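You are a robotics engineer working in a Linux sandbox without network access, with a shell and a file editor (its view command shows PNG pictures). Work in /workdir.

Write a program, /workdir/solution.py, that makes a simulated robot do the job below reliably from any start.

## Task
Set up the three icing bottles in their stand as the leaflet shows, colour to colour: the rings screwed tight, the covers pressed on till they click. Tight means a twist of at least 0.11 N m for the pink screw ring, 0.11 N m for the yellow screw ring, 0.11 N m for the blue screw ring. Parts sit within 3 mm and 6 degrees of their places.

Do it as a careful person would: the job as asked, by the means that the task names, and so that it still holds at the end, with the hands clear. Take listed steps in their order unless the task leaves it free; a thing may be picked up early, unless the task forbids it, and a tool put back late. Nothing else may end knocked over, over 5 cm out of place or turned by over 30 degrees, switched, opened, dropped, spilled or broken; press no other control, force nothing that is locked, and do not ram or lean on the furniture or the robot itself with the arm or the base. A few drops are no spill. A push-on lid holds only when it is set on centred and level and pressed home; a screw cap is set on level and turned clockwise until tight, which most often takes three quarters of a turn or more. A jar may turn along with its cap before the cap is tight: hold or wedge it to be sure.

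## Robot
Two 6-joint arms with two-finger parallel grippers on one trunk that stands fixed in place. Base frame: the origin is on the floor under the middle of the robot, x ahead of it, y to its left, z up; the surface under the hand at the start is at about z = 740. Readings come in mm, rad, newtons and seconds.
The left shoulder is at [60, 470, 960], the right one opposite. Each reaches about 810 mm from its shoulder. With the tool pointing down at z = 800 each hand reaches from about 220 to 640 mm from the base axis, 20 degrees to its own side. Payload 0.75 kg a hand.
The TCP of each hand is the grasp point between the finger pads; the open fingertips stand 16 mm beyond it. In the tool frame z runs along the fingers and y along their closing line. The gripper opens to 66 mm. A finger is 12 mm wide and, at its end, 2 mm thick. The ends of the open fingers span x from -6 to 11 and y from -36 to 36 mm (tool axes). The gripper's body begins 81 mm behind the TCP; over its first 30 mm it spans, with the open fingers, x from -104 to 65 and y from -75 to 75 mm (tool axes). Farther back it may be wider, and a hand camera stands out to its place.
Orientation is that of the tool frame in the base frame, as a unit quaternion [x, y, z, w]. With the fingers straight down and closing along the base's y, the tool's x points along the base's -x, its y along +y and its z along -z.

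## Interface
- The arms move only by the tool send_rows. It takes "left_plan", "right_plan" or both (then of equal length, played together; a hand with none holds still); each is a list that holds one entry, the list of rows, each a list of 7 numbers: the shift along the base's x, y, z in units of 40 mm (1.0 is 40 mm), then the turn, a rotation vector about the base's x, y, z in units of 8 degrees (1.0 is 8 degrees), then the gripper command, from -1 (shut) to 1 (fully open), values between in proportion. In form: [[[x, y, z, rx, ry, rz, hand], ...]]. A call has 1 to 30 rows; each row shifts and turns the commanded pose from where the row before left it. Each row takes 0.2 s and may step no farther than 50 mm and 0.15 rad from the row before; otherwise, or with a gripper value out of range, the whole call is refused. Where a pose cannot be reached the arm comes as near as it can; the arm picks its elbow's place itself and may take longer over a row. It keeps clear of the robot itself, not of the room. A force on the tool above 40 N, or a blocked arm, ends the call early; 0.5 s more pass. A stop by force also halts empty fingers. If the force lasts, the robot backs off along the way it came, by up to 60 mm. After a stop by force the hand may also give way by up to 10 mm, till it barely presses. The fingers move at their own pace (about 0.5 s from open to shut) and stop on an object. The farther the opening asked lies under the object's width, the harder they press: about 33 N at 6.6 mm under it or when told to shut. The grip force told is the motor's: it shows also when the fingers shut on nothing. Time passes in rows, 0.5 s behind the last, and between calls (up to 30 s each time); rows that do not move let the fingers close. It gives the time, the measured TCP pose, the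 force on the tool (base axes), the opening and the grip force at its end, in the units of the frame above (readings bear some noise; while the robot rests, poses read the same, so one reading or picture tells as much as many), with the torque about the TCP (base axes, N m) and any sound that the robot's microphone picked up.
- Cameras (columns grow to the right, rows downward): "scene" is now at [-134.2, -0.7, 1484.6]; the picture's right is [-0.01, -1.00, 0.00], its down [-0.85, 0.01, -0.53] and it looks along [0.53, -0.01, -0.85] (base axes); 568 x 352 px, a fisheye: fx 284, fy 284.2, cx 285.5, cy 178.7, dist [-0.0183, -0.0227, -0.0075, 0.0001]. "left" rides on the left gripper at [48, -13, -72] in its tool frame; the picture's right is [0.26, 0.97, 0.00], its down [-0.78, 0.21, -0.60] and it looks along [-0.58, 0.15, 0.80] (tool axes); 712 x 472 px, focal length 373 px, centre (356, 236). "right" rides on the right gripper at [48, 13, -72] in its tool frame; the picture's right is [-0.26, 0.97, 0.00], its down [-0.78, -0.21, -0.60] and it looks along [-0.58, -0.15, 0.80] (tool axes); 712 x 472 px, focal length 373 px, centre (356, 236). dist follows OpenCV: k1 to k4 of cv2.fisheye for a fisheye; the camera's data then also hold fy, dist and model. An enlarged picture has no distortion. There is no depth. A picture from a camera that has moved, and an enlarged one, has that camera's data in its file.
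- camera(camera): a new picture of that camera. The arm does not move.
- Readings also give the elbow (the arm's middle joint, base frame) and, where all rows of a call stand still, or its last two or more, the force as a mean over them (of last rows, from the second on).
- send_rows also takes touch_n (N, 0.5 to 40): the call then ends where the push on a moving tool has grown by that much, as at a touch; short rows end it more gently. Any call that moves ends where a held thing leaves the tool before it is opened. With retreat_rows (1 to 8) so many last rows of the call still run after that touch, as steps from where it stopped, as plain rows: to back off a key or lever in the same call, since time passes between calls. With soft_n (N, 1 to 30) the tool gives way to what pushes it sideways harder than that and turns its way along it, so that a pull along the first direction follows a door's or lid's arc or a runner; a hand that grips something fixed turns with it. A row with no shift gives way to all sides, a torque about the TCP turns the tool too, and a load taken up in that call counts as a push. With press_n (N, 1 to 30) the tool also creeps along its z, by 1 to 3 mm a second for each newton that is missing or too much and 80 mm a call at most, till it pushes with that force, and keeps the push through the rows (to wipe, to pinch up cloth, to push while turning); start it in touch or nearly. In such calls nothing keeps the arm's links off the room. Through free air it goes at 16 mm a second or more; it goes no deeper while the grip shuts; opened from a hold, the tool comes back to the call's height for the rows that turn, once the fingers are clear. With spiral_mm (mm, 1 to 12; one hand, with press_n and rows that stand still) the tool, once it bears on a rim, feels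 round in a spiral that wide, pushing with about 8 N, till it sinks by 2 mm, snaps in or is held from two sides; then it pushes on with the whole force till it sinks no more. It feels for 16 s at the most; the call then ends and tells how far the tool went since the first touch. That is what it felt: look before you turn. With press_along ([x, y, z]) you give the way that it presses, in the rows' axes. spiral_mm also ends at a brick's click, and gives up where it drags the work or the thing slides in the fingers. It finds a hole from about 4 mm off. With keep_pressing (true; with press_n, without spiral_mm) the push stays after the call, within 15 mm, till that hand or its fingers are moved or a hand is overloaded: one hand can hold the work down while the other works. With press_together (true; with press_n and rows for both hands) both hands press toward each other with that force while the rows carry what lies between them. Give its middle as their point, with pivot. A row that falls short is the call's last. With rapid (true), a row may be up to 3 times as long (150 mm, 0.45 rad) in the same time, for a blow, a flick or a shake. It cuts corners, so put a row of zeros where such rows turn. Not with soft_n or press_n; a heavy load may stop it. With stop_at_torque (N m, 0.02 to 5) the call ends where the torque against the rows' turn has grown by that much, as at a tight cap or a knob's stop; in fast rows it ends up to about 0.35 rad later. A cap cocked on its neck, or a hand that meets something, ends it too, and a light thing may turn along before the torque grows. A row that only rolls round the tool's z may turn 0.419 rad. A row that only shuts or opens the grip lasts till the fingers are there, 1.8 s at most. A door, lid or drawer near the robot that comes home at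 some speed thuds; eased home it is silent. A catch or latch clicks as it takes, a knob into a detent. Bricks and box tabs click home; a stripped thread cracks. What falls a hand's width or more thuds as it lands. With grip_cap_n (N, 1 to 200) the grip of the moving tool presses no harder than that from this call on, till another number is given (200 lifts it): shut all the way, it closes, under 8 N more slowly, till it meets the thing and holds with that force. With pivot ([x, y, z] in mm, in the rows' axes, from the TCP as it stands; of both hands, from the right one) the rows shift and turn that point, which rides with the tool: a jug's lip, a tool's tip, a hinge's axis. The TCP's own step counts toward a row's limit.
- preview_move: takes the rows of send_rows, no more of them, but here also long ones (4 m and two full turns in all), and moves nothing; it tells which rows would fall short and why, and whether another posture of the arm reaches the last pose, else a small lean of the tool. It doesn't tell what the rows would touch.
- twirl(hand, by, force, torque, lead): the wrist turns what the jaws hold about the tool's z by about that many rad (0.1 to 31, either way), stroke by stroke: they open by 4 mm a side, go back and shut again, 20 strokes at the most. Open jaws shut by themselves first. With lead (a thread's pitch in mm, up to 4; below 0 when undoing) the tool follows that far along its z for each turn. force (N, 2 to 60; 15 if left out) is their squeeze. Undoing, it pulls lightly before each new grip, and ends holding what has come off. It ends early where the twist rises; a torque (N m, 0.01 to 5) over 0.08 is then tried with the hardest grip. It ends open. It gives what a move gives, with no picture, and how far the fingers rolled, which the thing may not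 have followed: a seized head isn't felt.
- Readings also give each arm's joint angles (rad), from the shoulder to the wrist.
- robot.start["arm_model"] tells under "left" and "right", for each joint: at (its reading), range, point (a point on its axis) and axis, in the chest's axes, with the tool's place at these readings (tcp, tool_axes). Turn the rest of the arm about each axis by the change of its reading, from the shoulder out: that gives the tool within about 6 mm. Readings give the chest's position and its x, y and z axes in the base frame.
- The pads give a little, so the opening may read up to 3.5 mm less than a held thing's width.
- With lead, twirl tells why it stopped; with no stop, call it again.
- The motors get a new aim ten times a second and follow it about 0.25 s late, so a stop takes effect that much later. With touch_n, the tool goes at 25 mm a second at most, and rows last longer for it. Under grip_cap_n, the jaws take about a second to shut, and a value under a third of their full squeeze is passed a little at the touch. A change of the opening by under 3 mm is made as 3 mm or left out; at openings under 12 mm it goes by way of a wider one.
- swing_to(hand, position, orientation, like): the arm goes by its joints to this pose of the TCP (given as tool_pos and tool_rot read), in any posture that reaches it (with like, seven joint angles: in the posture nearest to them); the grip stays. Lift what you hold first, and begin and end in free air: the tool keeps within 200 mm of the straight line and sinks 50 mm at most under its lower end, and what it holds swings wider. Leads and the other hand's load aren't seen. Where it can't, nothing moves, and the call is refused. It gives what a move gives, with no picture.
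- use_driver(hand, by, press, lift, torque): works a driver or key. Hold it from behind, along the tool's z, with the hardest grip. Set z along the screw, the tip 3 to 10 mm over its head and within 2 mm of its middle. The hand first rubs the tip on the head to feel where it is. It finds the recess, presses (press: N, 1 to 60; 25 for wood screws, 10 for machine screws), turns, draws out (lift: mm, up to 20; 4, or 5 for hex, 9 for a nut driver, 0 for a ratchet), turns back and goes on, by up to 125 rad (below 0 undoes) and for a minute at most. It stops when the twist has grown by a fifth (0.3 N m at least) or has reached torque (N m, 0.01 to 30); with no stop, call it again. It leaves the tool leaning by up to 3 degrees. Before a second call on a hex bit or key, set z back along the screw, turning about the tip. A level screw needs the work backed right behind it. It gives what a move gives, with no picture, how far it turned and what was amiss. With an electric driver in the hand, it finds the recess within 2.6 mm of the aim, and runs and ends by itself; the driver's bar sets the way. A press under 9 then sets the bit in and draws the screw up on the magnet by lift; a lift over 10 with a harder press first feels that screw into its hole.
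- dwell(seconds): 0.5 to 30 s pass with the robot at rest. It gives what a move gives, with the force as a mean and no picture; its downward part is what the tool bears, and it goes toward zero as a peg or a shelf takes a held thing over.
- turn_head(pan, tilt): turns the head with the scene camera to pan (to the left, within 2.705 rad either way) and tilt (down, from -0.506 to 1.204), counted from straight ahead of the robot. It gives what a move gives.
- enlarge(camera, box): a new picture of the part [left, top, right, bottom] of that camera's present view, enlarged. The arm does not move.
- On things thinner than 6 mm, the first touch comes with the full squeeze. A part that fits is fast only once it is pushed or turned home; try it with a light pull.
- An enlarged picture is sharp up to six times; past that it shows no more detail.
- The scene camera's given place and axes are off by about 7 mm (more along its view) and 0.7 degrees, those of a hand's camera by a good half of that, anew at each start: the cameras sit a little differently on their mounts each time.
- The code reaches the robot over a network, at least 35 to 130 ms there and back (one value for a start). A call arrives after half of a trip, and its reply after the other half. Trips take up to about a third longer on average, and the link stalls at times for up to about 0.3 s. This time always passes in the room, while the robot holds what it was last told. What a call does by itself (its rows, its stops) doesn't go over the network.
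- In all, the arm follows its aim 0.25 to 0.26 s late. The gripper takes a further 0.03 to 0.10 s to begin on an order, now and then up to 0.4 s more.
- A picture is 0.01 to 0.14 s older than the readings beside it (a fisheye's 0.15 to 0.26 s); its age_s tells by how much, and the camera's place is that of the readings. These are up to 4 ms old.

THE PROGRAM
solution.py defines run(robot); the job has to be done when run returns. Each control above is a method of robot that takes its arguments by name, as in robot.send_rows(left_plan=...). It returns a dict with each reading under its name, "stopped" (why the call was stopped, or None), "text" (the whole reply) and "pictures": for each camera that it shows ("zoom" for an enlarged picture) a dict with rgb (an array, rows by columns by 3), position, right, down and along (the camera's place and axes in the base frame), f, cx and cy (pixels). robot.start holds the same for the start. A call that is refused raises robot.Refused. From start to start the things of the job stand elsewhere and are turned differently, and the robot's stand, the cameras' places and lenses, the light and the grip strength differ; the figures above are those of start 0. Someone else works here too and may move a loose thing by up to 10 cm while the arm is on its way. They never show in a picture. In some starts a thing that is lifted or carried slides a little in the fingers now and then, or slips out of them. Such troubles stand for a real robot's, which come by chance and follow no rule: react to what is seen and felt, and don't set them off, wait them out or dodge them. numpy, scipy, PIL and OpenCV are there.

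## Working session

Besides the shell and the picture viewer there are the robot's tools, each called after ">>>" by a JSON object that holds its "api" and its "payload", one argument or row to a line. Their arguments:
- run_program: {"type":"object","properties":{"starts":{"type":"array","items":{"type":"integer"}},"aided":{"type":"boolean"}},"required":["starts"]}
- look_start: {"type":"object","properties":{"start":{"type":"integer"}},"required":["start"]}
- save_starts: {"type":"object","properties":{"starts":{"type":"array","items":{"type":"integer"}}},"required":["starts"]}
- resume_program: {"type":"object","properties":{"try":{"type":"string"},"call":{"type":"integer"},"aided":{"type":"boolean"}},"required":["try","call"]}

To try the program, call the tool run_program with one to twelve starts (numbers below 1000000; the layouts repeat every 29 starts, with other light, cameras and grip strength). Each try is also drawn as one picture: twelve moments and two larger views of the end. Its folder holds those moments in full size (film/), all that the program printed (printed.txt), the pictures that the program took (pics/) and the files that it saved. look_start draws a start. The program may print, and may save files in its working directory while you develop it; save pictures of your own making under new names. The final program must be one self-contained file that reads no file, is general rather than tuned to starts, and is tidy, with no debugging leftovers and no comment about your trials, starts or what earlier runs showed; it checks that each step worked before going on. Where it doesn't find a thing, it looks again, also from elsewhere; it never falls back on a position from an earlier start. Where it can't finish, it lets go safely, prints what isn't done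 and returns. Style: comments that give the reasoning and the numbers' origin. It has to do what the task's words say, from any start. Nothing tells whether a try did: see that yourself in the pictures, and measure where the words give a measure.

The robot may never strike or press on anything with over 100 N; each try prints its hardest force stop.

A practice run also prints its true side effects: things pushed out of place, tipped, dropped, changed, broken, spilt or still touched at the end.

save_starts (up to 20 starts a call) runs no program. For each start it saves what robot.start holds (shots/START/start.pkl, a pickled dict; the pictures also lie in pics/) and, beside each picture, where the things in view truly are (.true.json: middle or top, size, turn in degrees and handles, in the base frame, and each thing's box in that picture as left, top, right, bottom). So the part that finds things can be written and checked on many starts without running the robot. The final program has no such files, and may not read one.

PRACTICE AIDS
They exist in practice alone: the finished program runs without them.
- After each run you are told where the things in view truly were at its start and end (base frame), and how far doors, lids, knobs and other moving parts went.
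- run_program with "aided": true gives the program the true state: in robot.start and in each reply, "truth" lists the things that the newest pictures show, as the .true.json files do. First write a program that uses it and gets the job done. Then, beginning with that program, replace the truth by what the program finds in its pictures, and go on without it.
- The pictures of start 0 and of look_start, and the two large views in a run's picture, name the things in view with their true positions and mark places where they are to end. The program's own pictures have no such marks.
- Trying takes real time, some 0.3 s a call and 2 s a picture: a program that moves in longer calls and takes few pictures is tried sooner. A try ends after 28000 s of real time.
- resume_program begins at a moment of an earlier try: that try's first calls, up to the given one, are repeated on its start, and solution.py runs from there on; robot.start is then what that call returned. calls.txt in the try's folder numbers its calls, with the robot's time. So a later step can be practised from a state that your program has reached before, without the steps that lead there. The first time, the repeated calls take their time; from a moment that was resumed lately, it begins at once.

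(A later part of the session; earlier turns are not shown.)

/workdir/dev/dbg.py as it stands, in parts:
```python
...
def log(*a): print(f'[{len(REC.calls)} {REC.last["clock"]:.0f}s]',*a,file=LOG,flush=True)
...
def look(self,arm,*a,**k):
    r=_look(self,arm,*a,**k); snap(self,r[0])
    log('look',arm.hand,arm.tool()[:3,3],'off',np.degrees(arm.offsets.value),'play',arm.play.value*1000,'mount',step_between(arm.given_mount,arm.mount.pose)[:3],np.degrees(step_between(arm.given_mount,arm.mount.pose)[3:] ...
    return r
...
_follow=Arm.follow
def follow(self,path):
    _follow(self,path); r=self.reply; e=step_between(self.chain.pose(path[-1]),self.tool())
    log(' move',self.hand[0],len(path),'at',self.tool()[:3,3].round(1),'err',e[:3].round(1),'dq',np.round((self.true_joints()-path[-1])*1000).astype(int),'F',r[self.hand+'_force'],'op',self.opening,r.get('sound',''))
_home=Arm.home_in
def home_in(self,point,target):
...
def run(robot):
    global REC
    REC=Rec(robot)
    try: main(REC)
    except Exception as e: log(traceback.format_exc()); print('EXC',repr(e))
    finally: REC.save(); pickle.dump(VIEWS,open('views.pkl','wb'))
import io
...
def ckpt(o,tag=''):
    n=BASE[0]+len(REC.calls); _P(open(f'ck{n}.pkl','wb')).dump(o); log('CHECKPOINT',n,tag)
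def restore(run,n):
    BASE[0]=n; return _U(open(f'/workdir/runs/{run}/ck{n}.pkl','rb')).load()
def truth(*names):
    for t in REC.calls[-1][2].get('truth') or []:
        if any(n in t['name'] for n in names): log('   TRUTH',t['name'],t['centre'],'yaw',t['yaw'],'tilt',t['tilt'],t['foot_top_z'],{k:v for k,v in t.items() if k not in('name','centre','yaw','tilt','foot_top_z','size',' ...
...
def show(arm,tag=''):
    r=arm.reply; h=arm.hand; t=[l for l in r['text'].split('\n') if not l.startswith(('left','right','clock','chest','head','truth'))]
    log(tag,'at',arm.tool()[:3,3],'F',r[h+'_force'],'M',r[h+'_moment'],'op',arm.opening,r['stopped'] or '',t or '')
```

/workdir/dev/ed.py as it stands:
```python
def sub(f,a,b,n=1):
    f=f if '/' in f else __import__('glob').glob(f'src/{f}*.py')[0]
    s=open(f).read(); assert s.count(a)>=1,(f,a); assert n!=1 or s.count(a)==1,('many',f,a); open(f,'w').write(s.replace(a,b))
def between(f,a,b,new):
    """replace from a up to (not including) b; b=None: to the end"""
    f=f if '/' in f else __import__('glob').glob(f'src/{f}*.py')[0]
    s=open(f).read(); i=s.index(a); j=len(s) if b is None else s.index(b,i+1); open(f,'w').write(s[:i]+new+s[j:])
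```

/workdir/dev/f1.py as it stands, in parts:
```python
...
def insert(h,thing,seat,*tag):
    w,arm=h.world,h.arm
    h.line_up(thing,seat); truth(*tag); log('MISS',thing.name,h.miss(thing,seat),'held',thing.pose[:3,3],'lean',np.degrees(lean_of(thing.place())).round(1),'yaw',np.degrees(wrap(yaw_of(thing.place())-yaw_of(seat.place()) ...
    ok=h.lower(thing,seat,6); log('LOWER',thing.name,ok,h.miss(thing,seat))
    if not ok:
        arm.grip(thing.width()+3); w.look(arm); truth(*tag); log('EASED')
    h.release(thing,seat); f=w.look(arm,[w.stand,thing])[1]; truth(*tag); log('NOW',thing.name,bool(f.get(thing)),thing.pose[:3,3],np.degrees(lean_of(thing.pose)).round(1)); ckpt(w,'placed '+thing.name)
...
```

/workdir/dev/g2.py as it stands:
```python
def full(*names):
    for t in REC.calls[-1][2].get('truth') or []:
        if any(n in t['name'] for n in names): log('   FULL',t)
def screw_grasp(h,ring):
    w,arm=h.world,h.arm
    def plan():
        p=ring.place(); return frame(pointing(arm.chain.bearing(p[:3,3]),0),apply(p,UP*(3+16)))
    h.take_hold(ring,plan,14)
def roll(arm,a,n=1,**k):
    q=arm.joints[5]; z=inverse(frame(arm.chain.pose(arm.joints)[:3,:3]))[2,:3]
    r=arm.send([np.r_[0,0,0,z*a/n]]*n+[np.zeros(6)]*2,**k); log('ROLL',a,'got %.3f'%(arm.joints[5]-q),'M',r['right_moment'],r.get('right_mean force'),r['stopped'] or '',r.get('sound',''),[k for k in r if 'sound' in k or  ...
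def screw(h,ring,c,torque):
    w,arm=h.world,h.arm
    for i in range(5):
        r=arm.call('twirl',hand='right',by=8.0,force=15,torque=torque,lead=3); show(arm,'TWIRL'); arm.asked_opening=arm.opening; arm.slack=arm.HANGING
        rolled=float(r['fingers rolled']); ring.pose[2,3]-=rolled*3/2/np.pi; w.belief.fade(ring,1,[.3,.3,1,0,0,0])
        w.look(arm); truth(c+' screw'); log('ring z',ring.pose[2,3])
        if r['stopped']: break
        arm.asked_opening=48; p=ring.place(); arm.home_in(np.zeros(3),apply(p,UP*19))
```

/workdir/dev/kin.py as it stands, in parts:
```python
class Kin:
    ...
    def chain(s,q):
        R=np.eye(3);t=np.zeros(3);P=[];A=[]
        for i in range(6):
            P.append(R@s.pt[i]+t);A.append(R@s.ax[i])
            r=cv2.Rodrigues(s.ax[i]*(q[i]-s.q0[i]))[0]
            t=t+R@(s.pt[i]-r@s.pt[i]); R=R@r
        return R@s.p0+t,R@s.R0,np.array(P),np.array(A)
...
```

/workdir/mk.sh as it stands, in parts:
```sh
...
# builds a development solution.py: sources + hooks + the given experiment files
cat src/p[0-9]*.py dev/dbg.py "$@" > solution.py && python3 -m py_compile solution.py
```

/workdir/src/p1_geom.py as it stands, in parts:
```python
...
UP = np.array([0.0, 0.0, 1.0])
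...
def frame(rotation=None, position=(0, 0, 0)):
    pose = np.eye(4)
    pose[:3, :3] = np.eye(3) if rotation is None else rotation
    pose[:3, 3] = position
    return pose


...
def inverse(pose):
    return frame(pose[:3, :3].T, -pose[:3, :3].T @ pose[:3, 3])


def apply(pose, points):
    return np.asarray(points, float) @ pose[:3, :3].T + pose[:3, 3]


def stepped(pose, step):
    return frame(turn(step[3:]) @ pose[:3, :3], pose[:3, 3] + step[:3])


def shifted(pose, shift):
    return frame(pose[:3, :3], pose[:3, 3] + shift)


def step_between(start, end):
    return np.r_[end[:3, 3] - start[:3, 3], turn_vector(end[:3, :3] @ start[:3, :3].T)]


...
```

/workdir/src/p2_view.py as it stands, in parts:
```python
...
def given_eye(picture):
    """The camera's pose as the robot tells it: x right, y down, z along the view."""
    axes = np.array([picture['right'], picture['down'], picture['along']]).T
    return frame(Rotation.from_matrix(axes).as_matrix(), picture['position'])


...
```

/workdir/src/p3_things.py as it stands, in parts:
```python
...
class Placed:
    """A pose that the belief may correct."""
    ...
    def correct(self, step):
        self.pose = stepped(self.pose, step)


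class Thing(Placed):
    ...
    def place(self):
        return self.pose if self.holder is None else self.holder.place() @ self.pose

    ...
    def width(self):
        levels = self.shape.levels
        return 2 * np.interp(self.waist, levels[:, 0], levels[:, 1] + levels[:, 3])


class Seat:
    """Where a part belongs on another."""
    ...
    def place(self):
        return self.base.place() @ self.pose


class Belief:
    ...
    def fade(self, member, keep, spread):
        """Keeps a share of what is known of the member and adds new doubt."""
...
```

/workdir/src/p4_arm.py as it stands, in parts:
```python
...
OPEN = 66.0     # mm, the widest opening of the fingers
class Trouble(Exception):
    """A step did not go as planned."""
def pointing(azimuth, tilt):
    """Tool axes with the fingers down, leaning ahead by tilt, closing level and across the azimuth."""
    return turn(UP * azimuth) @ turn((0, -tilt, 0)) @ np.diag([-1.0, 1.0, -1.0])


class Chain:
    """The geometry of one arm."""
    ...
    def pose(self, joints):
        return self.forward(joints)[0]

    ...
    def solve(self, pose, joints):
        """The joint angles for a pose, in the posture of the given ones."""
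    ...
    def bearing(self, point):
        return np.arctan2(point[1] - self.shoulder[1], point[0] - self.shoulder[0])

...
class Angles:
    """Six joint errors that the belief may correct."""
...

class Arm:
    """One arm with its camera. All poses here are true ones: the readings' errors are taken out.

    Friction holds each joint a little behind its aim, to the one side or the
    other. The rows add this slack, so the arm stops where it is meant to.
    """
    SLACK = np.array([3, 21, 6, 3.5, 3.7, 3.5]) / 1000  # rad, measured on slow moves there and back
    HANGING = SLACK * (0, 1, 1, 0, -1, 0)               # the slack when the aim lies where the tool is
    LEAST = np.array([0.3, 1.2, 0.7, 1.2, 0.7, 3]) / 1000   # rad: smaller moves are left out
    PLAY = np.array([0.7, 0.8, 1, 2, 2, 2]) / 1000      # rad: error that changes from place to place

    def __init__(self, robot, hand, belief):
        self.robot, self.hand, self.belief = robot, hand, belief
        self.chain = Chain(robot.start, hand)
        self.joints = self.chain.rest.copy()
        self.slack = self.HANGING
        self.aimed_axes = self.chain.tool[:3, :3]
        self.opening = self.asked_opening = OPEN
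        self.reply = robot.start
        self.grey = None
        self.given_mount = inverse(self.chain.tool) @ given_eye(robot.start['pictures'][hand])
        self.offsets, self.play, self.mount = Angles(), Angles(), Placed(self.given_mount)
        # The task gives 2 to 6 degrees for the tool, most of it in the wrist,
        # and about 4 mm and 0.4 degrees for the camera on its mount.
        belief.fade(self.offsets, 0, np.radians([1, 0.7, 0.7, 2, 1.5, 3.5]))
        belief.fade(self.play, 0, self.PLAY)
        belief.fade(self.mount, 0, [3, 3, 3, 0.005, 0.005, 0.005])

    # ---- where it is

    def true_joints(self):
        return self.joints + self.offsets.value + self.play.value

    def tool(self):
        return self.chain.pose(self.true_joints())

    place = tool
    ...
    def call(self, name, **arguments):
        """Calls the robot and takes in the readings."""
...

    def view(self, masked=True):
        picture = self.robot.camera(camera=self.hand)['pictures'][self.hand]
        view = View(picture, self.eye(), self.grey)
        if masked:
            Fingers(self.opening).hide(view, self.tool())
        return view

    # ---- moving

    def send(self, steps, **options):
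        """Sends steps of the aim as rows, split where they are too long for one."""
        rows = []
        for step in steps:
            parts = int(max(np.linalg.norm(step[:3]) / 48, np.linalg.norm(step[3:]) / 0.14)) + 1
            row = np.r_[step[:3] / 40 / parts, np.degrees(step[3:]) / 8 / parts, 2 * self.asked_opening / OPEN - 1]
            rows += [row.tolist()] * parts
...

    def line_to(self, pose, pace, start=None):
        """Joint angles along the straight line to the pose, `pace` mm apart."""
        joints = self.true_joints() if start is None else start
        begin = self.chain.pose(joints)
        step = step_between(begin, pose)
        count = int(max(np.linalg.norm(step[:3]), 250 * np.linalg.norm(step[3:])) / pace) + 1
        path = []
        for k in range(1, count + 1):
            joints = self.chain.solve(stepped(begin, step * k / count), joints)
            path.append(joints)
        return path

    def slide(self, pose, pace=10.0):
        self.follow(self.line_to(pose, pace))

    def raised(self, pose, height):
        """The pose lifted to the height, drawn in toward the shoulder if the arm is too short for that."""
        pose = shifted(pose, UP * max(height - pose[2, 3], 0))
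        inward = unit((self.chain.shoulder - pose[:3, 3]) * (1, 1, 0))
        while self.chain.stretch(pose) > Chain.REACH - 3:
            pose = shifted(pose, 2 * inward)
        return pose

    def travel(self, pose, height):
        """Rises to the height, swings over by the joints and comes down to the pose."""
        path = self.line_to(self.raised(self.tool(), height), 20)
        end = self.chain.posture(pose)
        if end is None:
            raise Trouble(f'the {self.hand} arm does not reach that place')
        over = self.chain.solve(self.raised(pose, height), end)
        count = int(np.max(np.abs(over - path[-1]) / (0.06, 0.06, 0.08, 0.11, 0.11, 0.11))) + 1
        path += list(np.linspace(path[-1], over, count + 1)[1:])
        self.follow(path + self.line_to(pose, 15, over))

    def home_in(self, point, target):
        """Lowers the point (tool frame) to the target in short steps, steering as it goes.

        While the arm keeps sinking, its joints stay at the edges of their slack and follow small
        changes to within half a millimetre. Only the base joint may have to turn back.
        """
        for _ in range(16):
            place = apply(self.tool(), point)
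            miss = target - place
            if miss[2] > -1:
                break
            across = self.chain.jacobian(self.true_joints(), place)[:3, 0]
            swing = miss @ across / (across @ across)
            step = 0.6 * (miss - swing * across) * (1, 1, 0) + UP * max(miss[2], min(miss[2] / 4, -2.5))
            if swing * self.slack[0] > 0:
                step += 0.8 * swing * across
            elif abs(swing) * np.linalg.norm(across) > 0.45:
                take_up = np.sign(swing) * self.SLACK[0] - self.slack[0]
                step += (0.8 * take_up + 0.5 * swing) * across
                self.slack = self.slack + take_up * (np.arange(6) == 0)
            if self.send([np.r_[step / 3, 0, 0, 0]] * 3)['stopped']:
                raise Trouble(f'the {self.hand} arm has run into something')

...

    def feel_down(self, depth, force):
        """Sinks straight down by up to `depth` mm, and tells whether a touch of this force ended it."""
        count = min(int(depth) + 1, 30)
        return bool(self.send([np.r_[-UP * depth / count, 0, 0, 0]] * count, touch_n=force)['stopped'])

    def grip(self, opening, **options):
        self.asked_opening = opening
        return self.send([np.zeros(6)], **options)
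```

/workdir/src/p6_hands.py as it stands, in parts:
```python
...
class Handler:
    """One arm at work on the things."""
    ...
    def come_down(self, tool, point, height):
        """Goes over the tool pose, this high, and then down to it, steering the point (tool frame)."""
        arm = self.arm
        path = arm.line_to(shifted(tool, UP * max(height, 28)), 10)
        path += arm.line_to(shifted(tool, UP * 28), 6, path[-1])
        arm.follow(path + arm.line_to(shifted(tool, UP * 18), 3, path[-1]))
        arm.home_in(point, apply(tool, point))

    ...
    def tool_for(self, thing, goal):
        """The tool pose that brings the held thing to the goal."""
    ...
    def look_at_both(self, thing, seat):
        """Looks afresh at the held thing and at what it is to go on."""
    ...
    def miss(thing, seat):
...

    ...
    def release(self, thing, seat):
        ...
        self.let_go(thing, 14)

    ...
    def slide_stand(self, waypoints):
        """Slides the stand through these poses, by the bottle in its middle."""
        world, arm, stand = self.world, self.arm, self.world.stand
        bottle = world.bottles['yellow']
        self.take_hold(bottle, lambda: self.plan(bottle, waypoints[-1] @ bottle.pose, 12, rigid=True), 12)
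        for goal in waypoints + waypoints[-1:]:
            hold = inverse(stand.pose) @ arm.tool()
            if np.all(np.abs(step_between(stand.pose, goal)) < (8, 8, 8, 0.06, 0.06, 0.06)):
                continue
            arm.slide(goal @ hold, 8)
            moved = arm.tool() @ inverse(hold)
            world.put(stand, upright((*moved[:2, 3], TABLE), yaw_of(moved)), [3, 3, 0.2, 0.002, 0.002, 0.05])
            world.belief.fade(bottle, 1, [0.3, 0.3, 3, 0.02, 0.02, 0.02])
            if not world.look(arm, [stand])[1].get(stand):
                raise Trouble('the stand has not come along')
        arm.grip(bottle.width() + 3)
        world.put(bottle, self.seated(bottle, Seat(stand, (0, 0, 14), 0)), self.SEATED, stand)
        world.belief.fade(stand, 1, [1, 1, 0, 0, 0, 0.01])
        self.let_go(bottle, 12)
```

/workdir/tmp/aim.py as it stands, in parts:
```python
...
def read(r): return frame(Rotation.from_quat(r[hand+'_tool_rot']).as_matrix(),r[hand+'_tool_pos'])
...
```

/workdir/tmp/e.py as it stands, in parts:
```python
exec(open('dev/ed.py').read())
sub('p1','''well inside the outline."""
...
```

```bash
cd /workdir && cp -r src tmp/src_v1 && python3 - <<'E'
exec(open('dev/ed.py').read())
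between('p4','class Arm:','    # ---- where it is','''class Arm:
    """One arm with its camera. All poses here are true ones: the readings' errors are taken out.

    A joint comes to rest off its aim: by the sag, and by the slack of its friction to the
    one side or the other. The aims allow for both, so the arm stops where it is meant to.
    """
    SLACK = np.array([3, 21, 6, 3.5, 3.7, 3.5]) / 1000  # rad, measured on slow moves there and back
    SAG = np.array([0, -21, -2, 0, -4, 0]) / 1000       # rad, to begin with; each move tells more
    LEAST = np.array([0.3, 1.2, 0.7, 1.2, 0.7, 3]) / 1000   # rad: smaller moves are left out
    PLAY = np.array([0.7, 0.8, 1, 2, 2, 2]) / 1000      # rad: error that changes from place to place

    def __init__(self, robot, hand, belief):
        self.robot, self.hand, self.belief = robot, hand, belief
        self.chain = Chain(robot.start, hand)
        self.joints = self.chain.rest.copy()
        self.sag = self.SAG
        self.guess_aim()
        self.opening = self.asked_opening = OPEN
        self.reply = robot.start
        self.grey = None
        self.given_mount = inverse(self.chain.tool) @ given_eye(robot.start['pictures'][hand])
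        self.offsets, self.play, self.mount = Angles(), Angles(), Placed(self.given_mount)
        # The task gives 2 to 6 degrees for the tool, most of it in the wrist,
        # and about 4 mm and 0.4 degrees for the camera on its mount.
        belief.fade(self.offsets, 0, np.radians([1, 0.7, 0.7, 2, 1.5, 3.5]))
        belief.fade(self.play, 0, self.PLAY)
        belief.fade(self.mount, 0, [3, 3, 3, 0.005, 0.005, 0.005])

''')
between('p4','    # ---- moving','    def line_to','''    # ---- the aim, which is the pose that the motors are told

    def guess_aim(self):
        """At the start and after a stop the robot sets the aim by itself, to about here."""
        self.aim, self.aim_is_known = self.chain.pose(self.joints), False

    def renew_aim(self):
        """Gives the aim outright, in free air. From then on the rows' sum tells it exactly."""
        self.call('swing_to', hand=self.hand, position=self.aim[:3, 3].tolist(),
                  orientation=Rotation.from_matrix(self.aim[:3, :3]).as_quat().tolist(),
                  like=np.insert(self.joints, 2, 0).tolist())
        self.aim_is_known = True

    def lead(self):
        """How far each joint's aim lies ahead of the joint."""
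        return self.chain.solve(self.aim, self.joints) - self.joints

    def send(self, steps, **options):
        """Sends steps of the aim as rows, split where they are too long for one."""
        rows = []
        for step in steps:
            parts = int(max(np.linalg.norm(step[:3]) / 48, np.linalg.norm(step[3:]) / 0.1401)) + 1
            row = np.r_[step[:3] / 40 / parts, np.degrees(step[3:]) / 8 / parts, 2 * self.asked_opening / OPEN - 1]
            rows += [row.tolist()] * parts
            self.aim = stepped(self.aim, step)
        for first in range(0, len(rows), 30):
            reply = self.call('send_rows', **{self.hand + '_plan': [rows[first:first + 30]]}, **options)
            if reply['stopped'] or 'press_n' in options:
                self.guess_aim()
                break
        return reply

    def send_aims(self, aims, **options):
        """Takes the aim through a list of joint angles, one row each."""
        poses = [self.aim] + [self.chain.pose(joints) for joints in aims]
        return self.send([step_between(*pair) for pair in zip(poses, poses[1:])], **options)

    def relax(self):
        """Takes all strain out of the joints, so that nothing springs or creeps."""
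        lead = self.lead()
        self.send_aims(self.joints + np.linspace(lead, self.sag, 4)[1:])

    # ---- moving

    def follow(self, path, loaded=False):
        """Goes through a list of true joint angles, one row each. A load makes the joints lag."""
        errors = self.offsets.value + self.play.value
        here, lead, ways, runs, aims = self.joints, self.lead(), np.zeros(6), np.zeros(6), []
        for joints in path:
            step = joints - errors - here
            step *= np.abs(step) > self.LEAST
            runs = np.where(step * ways < 0, 0, runs) + np.abs(step)
            ways = np.where(step, np.sign(step), ways)
            before, lead = lead, np.where(step, self.sag + ways * self.SLACK, lead)
            if not aims:    # a jerk would throw the joints anywhere in their slack, so it is taken up gently
                aims = [here + before + (lead - before) * share for share in (0.5, 0.9)]
            here = here + step
            aims.append(here + lead)
        aims[-1:] = [aims[-2] + (aims[-1] - aims[-2]) * share for share in (0.5, 0.85, 1)]
        if self.send_aims(aims)['stopped']:
            raise Trouble(f'the {self.hand} arm has run into something')
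        if not loaded:      # a joint that has run a fair way stands at the edge of its slack
            self.sag = self.sag + np.minimum(runs / 0.02, 1) * (self.lead() - ways * self.SLACK - self.sag)
            self.note_sag()
        self.ways, self.runs = ways, runs

    def note_sag(self):
        """In free air no joint can stand farther from its aim than the sag and the slack allow."""
        lead = self.lead()
        self.sag = np.clip(self.sag, lead - self.SLACK, lead + self.SLACK)

''')
sub('p4','''    def slide(self, pose, pace=10.0):
        self.follow(self.line_to(pose, pace))''','''    def slide(self, pose, pace=10.0, loaded=False):
        self.follow(self.line_to(pose, pace), loaded)''')
sub('p4','''        path = self.line_to(self.raised(self.tool(), height), 20)
''','''        if not self.aim_is_known:
            if self.tool()[2, 3] < height - 5:
                self.slide(self.raised(self.tool(), height), 20)
            self.renew_aim()
        path = self.line_to(self.raised(self.tool(), height), 20)
''')
between('p4','            if swing * self.slack[0] > 0:','    def feel_down','''            slack = self.lead()[0] - self.sag[0]
            if swing * slack > 0:
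                step += 0.8 * swing * across
            elif abs(swing) * np.linalg.norm(across) > 0.45:
                step += (0.8 * (np.sign(swing) * self.SLACK[0] - slack) + 0.5 * swing) * across
            if self.send([np.r_[step / 3, 0, 0, 0]] * 3)['stopped']:
                raise Trouble(f'the {self.hand} arm has run into something')
            self.note_sag()

''')
sub('p6','arm.slide(goal @ hold, 8)','arm.slide(goal @ hold, 8, loaded=True)')
sub('p6','''        arm.grip(bottle.width() + 3)
''','''        arm.relax()
        arm.grip(bottle.width() + 3)
''')
sub('dev/dbg.py','''def follow(self,path):
    _follow(self,path); r=self.reply;''','''DATA=[]
def follow(self,path,loaded=False):
    _follow(self,path,loaded); DATA.append(dict(hand=self.hand,q=self.joints,lead=self.lead(),ways=self.ways,runs=self.runs,known=self.aim_is_known,loaded=loaded,n=len(REC.calls),op=self.opening)); r=self.reply;''')
sub('dev/dbg.py',"'F',r[self.hand+'_force'],'op',self.opening,r.get('sound',''))\n_home","'sag',np.round(self.sag*1000).astype(int),'' if self.aim_is_known else '?','op',self.opening,r.get('sound',''))\n_home")
sub('dev/dbg.py',"pickle.dump(VIEWS,open('views.pkl','wb'))","pickle.dump(VIEWS,open('views.pkl','wb')); pickle.dump(DATA,open('data.pkl','wb'))")
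sub('p3','''        self.pose = stepped(self.pose, step)''','''        if self.pose is not None:
            self.pose = stepped(self.pose, step)''')
E
sed -n '/def home_in/,/def grip/p' src/p4_arm.py
cat > dev/g5.py <<'E'
def main(robot):
    w=restore('026_start0',635); h=Handler(w,w.right); arm=w.right
    arm.sag=Arm.SAG; arm.guess_aim(); t=w.covers['blue']; seat=Seat(w.rings['blue'],(0,0,18.9),7)
    def true(n): return np.array([x for x in REC.calls[-1][2]['truth'] if n in x['name']][0]['centre'])
    arm.slide(shifted(arm.tool(),UP*40)); arm.renew_aim()
    bias=np.zeros(3)
    for off in ((0,0),(0,0),(1.2,0),(-1.2,0),(0,1.2),(0,-1.2),(2,0),(-2,0),(0,0)):
        s=Seat(w.rings['blue'],(0,0,18.9),7); s.pose[:3,3]+=w.rings['blue'].place()[:3,:3].T@(np.r_[off,0]+bias)
        h.come_down(shifted(h.tool_for(t,s.place()),UP*9),t.pose[:3,3],0); h.look_at_both(t,s); truth('blue nozzle cover','blue screw')
        m=h.miss(t,seat); d=true('blue nozzle cover')-true('blue screw'); log('OFF',off,'belief',m,'truth',d)
        if not bias.any(): bias=np.r_[(m-d)[:2],0]+1e-3; arm.slide(shifted(arm.tool(),UP*20)); continue
        arm.feel_down(17,4); log('LOWER',h.miss(t,seat)); w.look(arm); truth('blue nozzle cover','blue screw'); log('SEEN',h.miss(t,seat)); show(arm)
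        if off==(0,0) and len(REC.calls)>60: break
        arm.slide(shifted(arm.tool(),UP*30),4); arm.renew_aim()
    ckpt(w,'cover on'); arm.grip(33); w.look(arm); truth('blue nozzle cover'); h.release(t,seat); w.look(arm); truth('blue nozzle cover')
    p=t.place(); tool=frame(pointing(arm.chain.bearing(p[:3,3]),0)); tip=np.array([3.2,0,16]); tool[:3,3]=apply(p,UP*46)-tool[:3,:3]@tip
    arm.asked_opening=12; arm.travel(shifted(tool,UP*30),930); h.come_down(tool,tip,30); ckpt(w,'above press')
    arm.feel_down(16,4); arm.view(); truth('blue nozzle cover')
    for f in (6,10,14,18,24,30):
        arm.send([np.zeros(6)]*8,press_n=f); show(arm,f'PRESS {f}'); arm.view(); truth('blue nozzle cover','blue icing')
        if 'click' in arm.reply['text']: log(arm.reply['text'][-300:],list(arm.reply)); break
    arm.slide(shifted(arm.tool(),UP*40),4); arm.view(); truth('blue nozzle cover','blue icing')
E
./mk.sh dev/setup.py dev/f1.py dev/g2.py dev/g5.py
```

```text
    def home_in(self, point, target):
        """Lowers the point (tool frame) to the target in short steps, steering as it goes.

        While the arm keeps sinking, its joints stay at the edges of their slack and follow small
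        changes to within half a millimetre. Only the base joint may have to turn back.
        """
        for _ in range(16):
            place = apply(self.tool(), point)
            miss = target - place
            if miss[2] > -1:
                break
            across = self.chain.jacobian(self.true_joints(), place)[:3, 0]
            swing = miss @ across / (across @ across)
            step = 0.6 * (miss - swing * across) * (1, 1, 0) + UP * max(miss[2], min(miss[2] / 4, -2.5))
            slack = self.lead()[0] - self.sag[0]
            if swing * slack > 0:
                step += 0.8 * swing * across
            elif abs(swing) * np.linalg.norm(across) > 0.45:
                step += (0.8 * (np.sign(swing) * self.SLACK[0] - slack) + 0.5 * swing) * across
            if self.send([np.r_[step / 3, 0, 0, 0]] * 3)['stopped']:
                raise Trouble(f'the {self.hand} arm has run into something')
            self.note_sag()

    def feel_down(self, depth, force):
        """Sinks straight down by up to `depth` mm, and tells whether a touch of this force ended it."""
        count = min(int(depth) + 1, 30)
        return bool(self.send([np.r_[-UP * depth / count, 0, 0, 0]] * count, touch_n=force)['stopped'])

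    def grip(self, opening, **options):
```

>>> {"api": "resume_program", "payload": {
  "try": "026_start0",
  "call": 635,
  "aided": true
}}

```text
start 0: the program ran to its end; ended at 1207 s after 113 calls; force stops 0; side effects: none; picture: runs/027_start0/film.png
truly, at the start (base frame, mm): bottle stand middle [525.0, 107.0, 760.0], turned -98.0 degrees; pink icing bottle middle [605.0, 407.0, 795.0], turned -96.0 degrees; white coupler middle [497.0, 488.0, 759.0], turned -96.0 degrees; silver nozzle middle [473.0, -243.0, 771.0], turned -90.0 degrees; yellow icing bottle middle [598.0, 338.0, 795.0], turned -96.0 degrees; white coupler middle [490.0, 419.0, 759.0], turned -96.0 degrees; gold nozzle middle [473.0, -103.0, 771.0], turned -90.0 degrees; blue icing bottle middle [611.0, 477.0, 795.0], turned -96.0 degrees; white coupler middle [483.0, 349.0, 759.0], turned -96.0 degrees; black nozzle middle [473.0, -173.0, 771.0], turned -90.0 degrees; pink screw ring middle [548.0, -103.0, 767.0], turned 90.0 degrees; pink nozzle cover middle [623.0, -173.0, 772.0], turned 90.0 degrees; yellow screw ring middle [548.0, -173.0, 767.0], turned 90.0 degrees; yellow nozzle cover middle [623.0, -243.0, 772.0], turned 90.0 degrees; blue screw ring middle [548.0, -243.0, 767.0], turned 90.0 degrees; blue nozzle cover middle [623.0, -103.0, 772.0], turned 90.0 degrees
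truly, at the end (base frame, mm): bottle stand middle [318.0, -47.0, 760.0], turned -91.0 degrees; pink icing bottle middle [319.0, 34.0, 795.0], turned -91.0 degrees; yellow icing bottle middle [318.0, -47.0, 795.0], turned -91.0 degrees; blue icing bottle middle [317.0, -127.0, 795.0], turned 179.0 degrees; pink screw ring middle [319.0, 34.0, 847.0], turned 115.0 degrees; pink nozzle cover middle [623.0, -173.0, 772.0], turned 90.0 degrees; yellow screw ring middle [318.0, -47.0, 847.0], turned 120.0 degrees; yellow nozzle cover middle [623.0, -243.0, 772.0], turned 90.0 degrees; blue screw ring middle [317.0, -127.0, 838.0], turned 132.0 degrees; blue nozzle cover middle [317.0, -127.0, 862.0], turned 70.0 degrees; nozzle board middle [548.0, -173.0, 747.0], turned -90.0 degrees; bottle board middle [551.0, 413.0, 747.0], turned -96.0 degrees; red tea towel middle [567.0, 646.0, 763.0], its own corners [[450.0, 716.0, 775.0], [475.0, 564.0, 793.0], [669.0, 574.0, 779.0], [686.0, 711.0, 756.0]], 21% lying open; blue washing tub middle [568.0, 642.0, 772.0], turned -90.0 degrees
```

```bash
cd /workdir && grep -v sight runs/027_start0/log.txt | grep -v "bottle stand\|\] total\|look right" | cut -c1-190 | head -150
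```

```text
[1 1038s]  move r 5 at [ 308.7 -129.6  926.9] err [-0.9 -0.7  2.4] dq [  1 -11   9 -12  -6  14] sag [  0 -10 -10  12   2 -15] ? op 29.3 
[3 1041s]  move r 7 at [ 308.5 -129.8  896.4] err [-0.9  0.7 -4.4] dq [  2  13  -5  11   2 -13] sag [  0 -23  -5   1  -1  -3]  op 29.3 
[8 1048s]  home [-1.1  0.4 13.6] -> [ 0.3 -1.1  0.5] 5 calls
[9 1048s]    TRUTH blue screw ring [317.0, -127.0, 838.0] yaw 131.0 tilt 0 [825.0, 850.0] 
[9 1048s]    TRUTH blue nozzle cover [314.0, -129.0, 874.0] yaw 82.0 tilt 1 [856.0, 892.0] 
[9 1048s] OFF (0, 0) belief [ 0.05 -1.25  9.16] truth [-3. -2. 36.]
[10 1050s]  move r 3 at [ 308.8 -132.9  904.4] err [-0.9 -1.4  1.3] dq [ 2 -8  6 -4  2  9] sag [  0 -12  -7   1  -3  -6]  op 29.3 
[11 1053s]  move r 6 at [ 313.2 -129.5  897.8] err [ 0.7  0.3 -3.1] dq [ -4   9  -4   9  -4 -12] sag [  1 -21  -4  -7   1   5]  op 29.3 
[17 1060s]  home [ 0.5  0.1 14.8] -> [ 0.1 -0.1  0.1] 6 calls
[18 1060s]    TRUTH blue screw ring [317.0, -127.0, 838.0] yaw 131.0 tilt 0 [825.0, 850.0] 
[18 1060s]    TRUTH blue nozzle cover [317.0, -128.0, 874.0] yaw 81.0 tilt 0 [856.0, 892.0] 
[18 1060s] OFF (0, 0) belief [3.34 0.59 9.31] truth [ 0. -1. 36.]
[19 1064s]  feel 17 4 True moved [  0.4   1.3 -11.1] F [0.0, -0.5, 3.7] 
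[19 1064s] LOWER [ 3.96  2.06 -1.72]
[20 1064s]    TRUTH blue screw ring [317.0, -127.0, 838.0] yaw 132.0 tilt 0 [825.0, 851.0] 
[20 1064s]    TRUTH blue nozzle cover [317.0, -126.0, 863.0] yaw 82.0 tilt 0 [845.0, 881.0] 
[20 1064s] SEEN [ 3.83  1.79 -1.74]
[20 1064s]  at [ 313.3  -128.67  872.1 ] F [0.0, -0.5, 3.7] M [-0.04, 0.07, -0.02] op 29.3 stopped in row 17 (right hand): the force on the tool changed by as much as was asked; the commande
[21 1068s]  move r 8 at [ 315.1 -127.5  910.1] err [1.8 1.1 8. ] dq [  0 -15  -4  -9   6   6] sag [ 1 -5  2 -2 -5  3] ? op 29.3 
[23 1072s]  move r 6 at [ 311.3 -130.5  892.7] err [-2.4 -1.  -8.2] dq [ 3 16  5  1 -4 -2] sag [  1 -21  -1  -3  -1   5]  op 29.3 
[26 1075s]  home [-2.7 -1.5  9.7] -> [-0.2 -1.9 -1.1] 3 calls
[27 1075s]    TRUTH blue screw ring [317.0, -127.0, 838.0] yaw 132.0 tilt 0 [825.0, 850.0] 
[27 1075s]    TRUTH blue nozzle cover [318.0, -129.0, 873.0] yaw 82.0 tilt 1 [855.0, 892.0] 
[27 1075s] OFF (1.2, 0) belief [ 3.99 -1.43  8.31] truth [ 1. -2. 35.]
[28 1078s]  feel 17 4 True moved [ 1.5  2.9 -4.9] F [0.6, 0.0, 0.1] 
[28 1078s] LOWER [5.73 1.81 3.46]
[29 1078s]    TRUTH blue screw ring [317.0, -126.0, 838.0] yaw 131.0 tilt 0 [825.0, 851.0] 
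[29 1078s]    TRUTH blue nozzle cover [319.0, -126.0, 868.0] yaw 81.0 tilt 1 [850.0, 887.0] 
[29 1078s] SEEN [5.62 1.37 3.46]
[29 1078s]  at [ 315.58 -127.87  877.43] F [0.6, 0.0, 0.1] M [0.01, 0.04, -0.02] op 29.3 stopped in row 11 (right hand): the force on the tool changed by as much as was asked; the commanded 
[30 1082s]  move r 8 at [ 316.4 -127.   914.9] err [0.8 0.9 7.5] dq [ -1 -16  -4   7   4  -8] sag [  0  -4   3 -11  -5  13] ? op 29.3 
[32 1086s]  move r 6 at [ 310.  -130.6  891.6] err [-1.5 -1.9 -9.3] dq [  4  20   9 -25  -1  31] sag [ -3 -23  -5  14  -4 -18]  op 29.1 
[35 1089s]  home [-1.6 -2.4  8.6] -> [-1.9 -1.8 -1.1] 3 calls
[36 1089s]    TRUTH blue screw ring [317.0, -127.0, 838.0] yaw 131.0 tilt 0 [825.0, 850.0] 
[36 1089s]    TRUTH blue nozzle cover [314.0, -128.0, 873.0] yaw 82.0 tilt 1 [855.0, 891.0] 
[36 1089s] OFF (-1.2, 0) belief [ 0.21 -0.71  8.02] truth [-3. -1. 35.]
[37 1092s]  feel 17 4 True moved [ 1.3  1.6 -4.5] F [-1.5, 0.4, 1.6] 
[37 1092s] LOWER [1.48 1.09 3.53]
[38 1092s]    TRUTH blue screw ring [317.0, -126.0, 838.0] yaw 131.0 tilt 0 [825.0, 851.0] 
[38 1092s]    TRUTH blue nozzle cover [315.0, -126.0, 869.0] yaw 82.0 tilt 1 [850.0, 887.0] 
[38 1092s] SEEN [1.32 1.06 3.6 ]
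[38 1092s]  at [ 311.19 -127.97  877.6 ] F [-1.5, 0.4, 1.6] M [0.0, 0.05, -0.03] op 29.1 stopped in row 10 (right hand): the force on the tool changed by as much as was asked; the commanded 
[39 1096s]  move r 8 at [ 311.4 -125.4  915.4] err [0.2 2.6 7.8] dq [ -4 -15 -11  38   0 -47] sag [  1  -6   5 -28  -3  34] ? op 29.1 
[41 1099s]  move r 6 at [ 311.  -129.1  893.4] err [-1.7 -1.6 -7.5] dq [  1  13  12 -22 -11  28] sag [  1 -18  -7  -5   7   6]  op 29.1 
[44 1103s]  home [-1.8 -1.7 10.4] -> [-1.6 -2.3 -2. ] 3 calls
[45 1103s]    TRUTH blue screw ring [317.0, -127.0, 838.0] yaw 132.0 tilt 0 [825.0, 850.0] 
[45 1103s]    TRUTH blue nozzle cover [315.0, -127.0, 872.0] yaw 81.0 tilt 1 [854.0, 891.0] 
[45 1103s] OFF (0, 1.2) belief [ 1.67 -0.09  7.23] truth [-2.  0. 34.]
[46 1106s]  feel 17 4 True moved [ 1.   2.7 -4. ] F [0.6, -1.3, 4.1] 
[46 1106s] LOWER [2.72 2.62 3.23]
[47 1106s]    TRUTH blue screw ring [317.0, -127.0, 838.0] yaw 132.0 tilt 0 [825.0, 850.0] 
[47 1106s]    TRUTH blue nozzle cover [316.0, -124.0, 868.0] yaw 82.0 tilt 1 [850.0, 886.0] 
[47 1106s] SEEN [2.75 2.64 3.26]
[47 1106s]  at [ 312.45 -126.43  877.22] F [0.6, -1.3, 4.1] M [0.01, -0.08, 0.11] op 29.1 stopped in row 11 (right hand): the force on the tool changed by as much as was asked; the commanded
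[48 1110s]  move r 8 at [ 314.4 -123.2  916.5] err [1.9 3.2 9.3] dq [ -1 -16  -7  -5  -2   8] sag [ 1 -3  1 -5  1 -3] ? op 29.1 
[50 1113s]  move r 6 at [ 311.4 -132.8  891.9] err [-1.1 -2.8 -9. ] dq [ 0 17  6 -5 -1  2] sag [  1 -20  -6  -1   1  -5]  op 29.1 
[52 1116s]  home [-1.3 -3.4  9. ] -> [-1.6 -3.3 -1.6] 2 calls
[53 1116s]    TRUTH blue screw ring [317.0, -127.0, 838.0] yaw 132.0 tilt 0 [825.0, 850.0] 
[53 1116s]    TRUTH blue nozzle cover [315.0, -131.0, 873.0] yaw 81.0 tilt 2 [854.0, 891.0] 
[53 1116s] OFF (0, -1.2) belief [ 1.65 -3.71  7.56] truth [-2. -4. 35.]
[54 1119s]  feel 17 4 True moved [ 1.2  3.1 -3.8] F [0.5, -1.2, 3.3] 
[54 1119s] LOWER [ 3.1  -0.37  3.78]
[55 1119s]    TRUTH blue screw ring [317.0, -127.0, 838.0] yaw 131.0 tilt 0 [825.0, 850.0] 
[55 1119s]    TRUTH blue nozzle cover [316.0, -128.0, 869.0] yaw 81.0 tilt 2 [850.0, 887.0] 
[55 1119s] SEEN [ 3.   -0.63  3.7 ]
[55 1119s]  at [ 312.48 -129.48  877.61] F [0.5, -1.2, 3.3] M [0.17, 0.01, 0.13] op 29.1 stopped in row 12 (right hand): the force on the tool changed by as much as was asked; the commanded 
[56 1122s]  move r 8 at [ 312.8 -127.5  916.5] err [0.3 1.9 8.9] dq [  0 -16 -14  34  13 -44] sag [  2  -4   7 -35 -12  38] ? op 29.1 
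[58 1126s]  move r 6 at [ 313.7 -129.9  892.7] err [-0.7 -1.1 -8.1] dq [  2  18   9 -31  -8  40] sag [ -1 -21  -1  -4  -4  -2]  op 29.1 
[62 1131s]  home [-0.8 -1.2  9.8] -> [-0.6 -1.9 -1.6] 4 calls
[63 1131s]    TRUTH blue screw ring [317.0, -127.0, 838.0] yaw 131.0 tilt 0 [825.0, 850.0] 
[63 1131s]    TRUTH blue nozzle cover [318.0, -129.0, 873.0] yaw 81.0 tilt 1 [854.0, 891.0] 
[63 1131s] OFF (2, 0) belief [ 4.46 -1.26  7.69] truth [ 1. -2. 35.]
[64 1134s]  feel 17 4 True moved [ 0.4  1.6 -4.4] F [1.2, -0.7, 1.7] 
[64 1134s] LOWER [4.94 0.35 3.31]
[65 1134s]    TRUTH blue screw ring [317.0, -127.0, 838.0] yaw 131.0 tilt 0 [825.0, 850.0] 
[65 1134s]    TRUTH blue nozzle cover [319.0, -127.0, 868.0] yaw 81.0 tilt 1 [850.0, 887.0] 
[65 1134s] SEEN [5.13 0.44 3.49]
[65 1134s]  at [ 314.64 -128.62  877.41] F [1.2, -0.7, 1.7] M [0.13, 0.08, 0.15] op 29.1 stopped in row 9 (right hand): the force on the tool changed by as much as was asked; the commanded p
[66 1137s]  move r 8 at [ 313.8 -127.8  915.1] err [-0.9  0.8  7.7] dq [  1 -19  -4  23   6 -29] sag [  0   0   3 -28 -11  33] ? op 29.1 
[68 1141s]  move r 6 at [ 309.9 -129.   891. ] err [-0.6 -0.4 -9.9] dq [  3  24   7 -34  -8  41] sag [ -1 -24  -3   6  -2  -8]  op 29.1 
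[72 1146s]  home [-0.7 -0.7  8.1] -> [-0.1 -0.1 -0.9] 4 calls
[73 1146s]    TRUTH blue screw ring [317.0, -127.0, 838.0] yaw 131.0 tilt 0 [825.0, 850.0] 
[73 1146s]    TRUTH blue nozzle cover [315.0, -127.0, 873.0] yaw 82.0 tilt 1 [855.0, 891.0] 
[73 1146s] OFF (-2, 0) belief [1.3  0.75 8.17] truth [-2.  0. 35.]
[74 1150s]  feel 17 4 True moved [  1.7   1.1 -10. ] F [0.4, -0.2, 2.9] 
[74 1150s] LOWER [ 3.2   2.04 -1.83]
[75 1150s]    TRUTH blue screw ring [317.0, -126.0, 838.0] yaw 131.0 tilt 0 [825.0, 851.0] 
[75 1150s]    TRUTH blue nozzle cover [317.0, -126.0, 863.0] yaw 82.0 tilt 0 [845.0, 881.0] 
[75 1150s] SEEN [ 3.3   1.72 -1.71]
[75 1150s]  at [ 312.45 -127.72  872.1 ] F [0.4, -0.2, 2.9] M [0.04, 0.04, 0.04] op 29.1 stopped in row 17 (right hand): the force on the tool changed by as much as was asked; the commanded 
[76 1154s]  move r 8 at [ 313.3 -124.9  910.5] err [0.8 2.8 8.4] dq [ -1 -16  -6   7  -3 -13] sag [-2 -5  3 -4 -1  6] ? op 29.1 
[78 1157s]  move r 6 at [ 309.7 -132.2  891.4] err [-2.6 -3.4 -9.4] dq [ 0 13 14 -6 -8 12] sag [ -2 -18  -6   3   6  -7]  op 29.1 
[80 1160s]  home [-3.  -3.8  8.5] -> [-1.6 -2.7 -0.6] 2 calls
[81 1160s]    TRUTH blue screw ring [317.0, -127.0, 838.0] yaw 131.0 tilt 0 [825.0, 850.0] 
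[81 1160s]    TRUTH blue nozzle cover [315.0, -129.0, 873.0] yaw 81.0 tilt 2 [855.0, 892.0] 
[81 1160s] OFF (0, 0) belief [ 1.67 -1.42  8.45] truth [-2. -2. 35.]
[82 1163s]  feel 17 4 True moved [ 0.1  2.3 -8.1] F [-1.2, -1.6, -1.8] 
[82 1163s] LOWER [1.64 0.83 0.35]
[83 1163s]    TRUTH blue screw ring [315.0, -127.0, 838.0] yaw 132.0 tilt 1 [825.0, 851.0] 
[83 1163s]    TRUTH blue nozzle cover [315.0, -127.0, 865.0] yaw 68.0 tilt 2 [847.0, 884.0] 
[83 1163s] SEEN [1.8  0.49 0.43]
[83 1163s]  at [ 311.26 -128.52  874.35] F [-1.2, -1.6, -1.8] M [0.11, 0.01, 0.11] op 28.5 stopped in row 13 (right hand): the force on the tool changed by as much as was asked; the commande
[83 1163s] CHECKPOINT 718 cover on
[84 1165s]  grip 33 -> 32.5 0.2 F [-0.5, -1.1, -0.9] at [ 311.77 -129.23  874.33]  
[85 1165s]    TRUTH blue nozzle cover [317.0, -127.0, 863.0] yaw 70.0 tilt 0 [845.0, 881.0] 
[86 1166s]  grip 44.0 -> 43.5 0.1 F [-1.4, -1.5, -1.3] at [ 311.58 -129.45  874.08]  
[87 1169s]  move r 9 at [ 289.8 -136.9  931.9] err [ 3.8  4.  13.2] dq [ -2 -18 -20   2  12 -10] sag [  0   0  11  -1 -11   4] ? op 43.5 
[88 1169s]    TRUTH blue nozzle cover [317.0, -127.0, 863.0] yaw 70.0 tilt 0 [845.0, 881.0] 
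[90 1175s]  move r 15 at [ 314.1 -128.3  922. ] err [ -2.6  -2.6 -16.2] dq [  1  26  18   0 -13   2] sag [ -1 -25  -7  -2   0   1]  op 11.6 
[91 1178s]  move r 7 at [ 317.2 -125.7  927.2] err [0.6 0.  1.1] dq [-2 -1 -2  2  2 -3] sag [ -1 -24  -4  -2  -2   1]  op 11.6 
[97 1185s]  home [ 0.5  0.  19.1] -> [0.1 0.7 0.4] 6 calls
[97 1185s] CHECKPOINT 732 above press
[98 1189s]  feel 16 4 True moved [ -0.3  -0.3 -10.6] F [-0.3, 0.3, 1.8] 
[99 1189s]    TRUTH blue nozzle cover [317.0, -127.0, 863.0] yaw 70.0 tilt 0 [845.0, 881.0] 
[100 1191s] PRESS 6 at [ 316.93 -124.85  897.78] F [0.9, 0.6, 7.5] M [0.11, -0.06, 0.01] op 11.6  
[101 1191s]    TRUTH blue icing bottle [317.0, -127.0, 795.0] yaw 179.0 tilt 0 [754.0, 836.0] 
[101 1191s]    TRUTH blue nozzle cover [317.0, -127.0, 863.0] yaw 70.0 tilt 0 [845.0, 881.0] 
[102 1194s] PRESS 10 at [ 317.37 -124.15  897.67] F [0.0, -0.1, 11.6] M [-0.13, 0.07, 0.01] op 11.6  
[103 1194s]    TRUTH blue icing bottle [317.0, -127.0, 795.0] yaw 179.0 tilt 0 [754.0, 836.0] 
[103 1194s]    TRUTH blue nozzle cover [318.0, -126.0, 863.0] yaw 70.0 tilt 0 [845.0, 881.0] 
[104 1196s] PRESS 14 at [ 317.68 -123.64  897.47] F [0.9, 0.2, 17.6] M [-0.29, 0.2, -0.02] op 11.6  
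[105 1196s]    TRUTH blue icing bottle [317.0, -126.0, 795.0] yaw 179.0 tilt 0 [754.0, 836.0] 
[105 1196s]    TRUTH blue nozzle cover [318.0, -126.0, 863.0] yaw 70.0 tilt 1 [845.0, 881.0] 
[106 1199s] PRESS 18 at [ 317.68 -123.43  896.61] F [-0.8, -2.3, 20.5] M [-0.36, 0.25, 0.03] op 11.6  ['heard: snap']
[107 1199s]    TRUTH blue icing bottle [317.0, -126.0, 795.0] yaw 179.0 tilt 1 [754.0, 836.0] 
[107 1199s]    TRUTH blue nozzle cover [318.0, -126.0, 862.0] yaw 70.0 tilt 1 [844.0, 880.0] 
[108 1201s] PRESS 24 at [ 317.96 -122.37  897.09] F [-2.2, -2.3, 26.1] M [-0.45, 0.25, 0.01] op 11.6  
[109 1201s]    TRUTH blue icing bottle [317.0, -126.0, 795.0] yaw 179.0 tilt 1 [754.0, 837.0] 
[109 1201s]    TRUTH blue nozzle cover [318.0, -125.0, 862.0] yaw 70.0 tilt 1 [844.0, 880.0] 
[110 1203s] PRESS 30 at [ 318.57 -120.5   897.19] F [-2.0, -1.7, 32.6] M [-0.54, 0.26, 0.0] op 11.6  
[111 1203s]    TRUTH blue icing bottle [318.0, -126.0, 795.0] yaw 179.0 tilt 3 [754.0, 837.0] 
[111 1203s]    TRUTH blue nozzle cover [319.0, -123.0, 862.0] yaw 70.0 tilt 3 [844.0, 881.0] 
[112 1207s]  move r 11 at [ 315.5 -124.9  919.8] err [ -3.   -4.4 -17.4] dq [ -1  22  28   2 -19   0] sag [ -1 -45 -31  -2  17   2] ? op 11.6 
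[113 1207s]    TRUTH blue icing bottle [317.0, -127.0, 795.0] yaw 179.0 tilt 0 [754.0, 836.0] 
[113 1207s]    TRUTH blue nozzle cover [317.0, -127.0, 862.0] yaw 70.0 tilt 0 [844.0, 880.0] 
```

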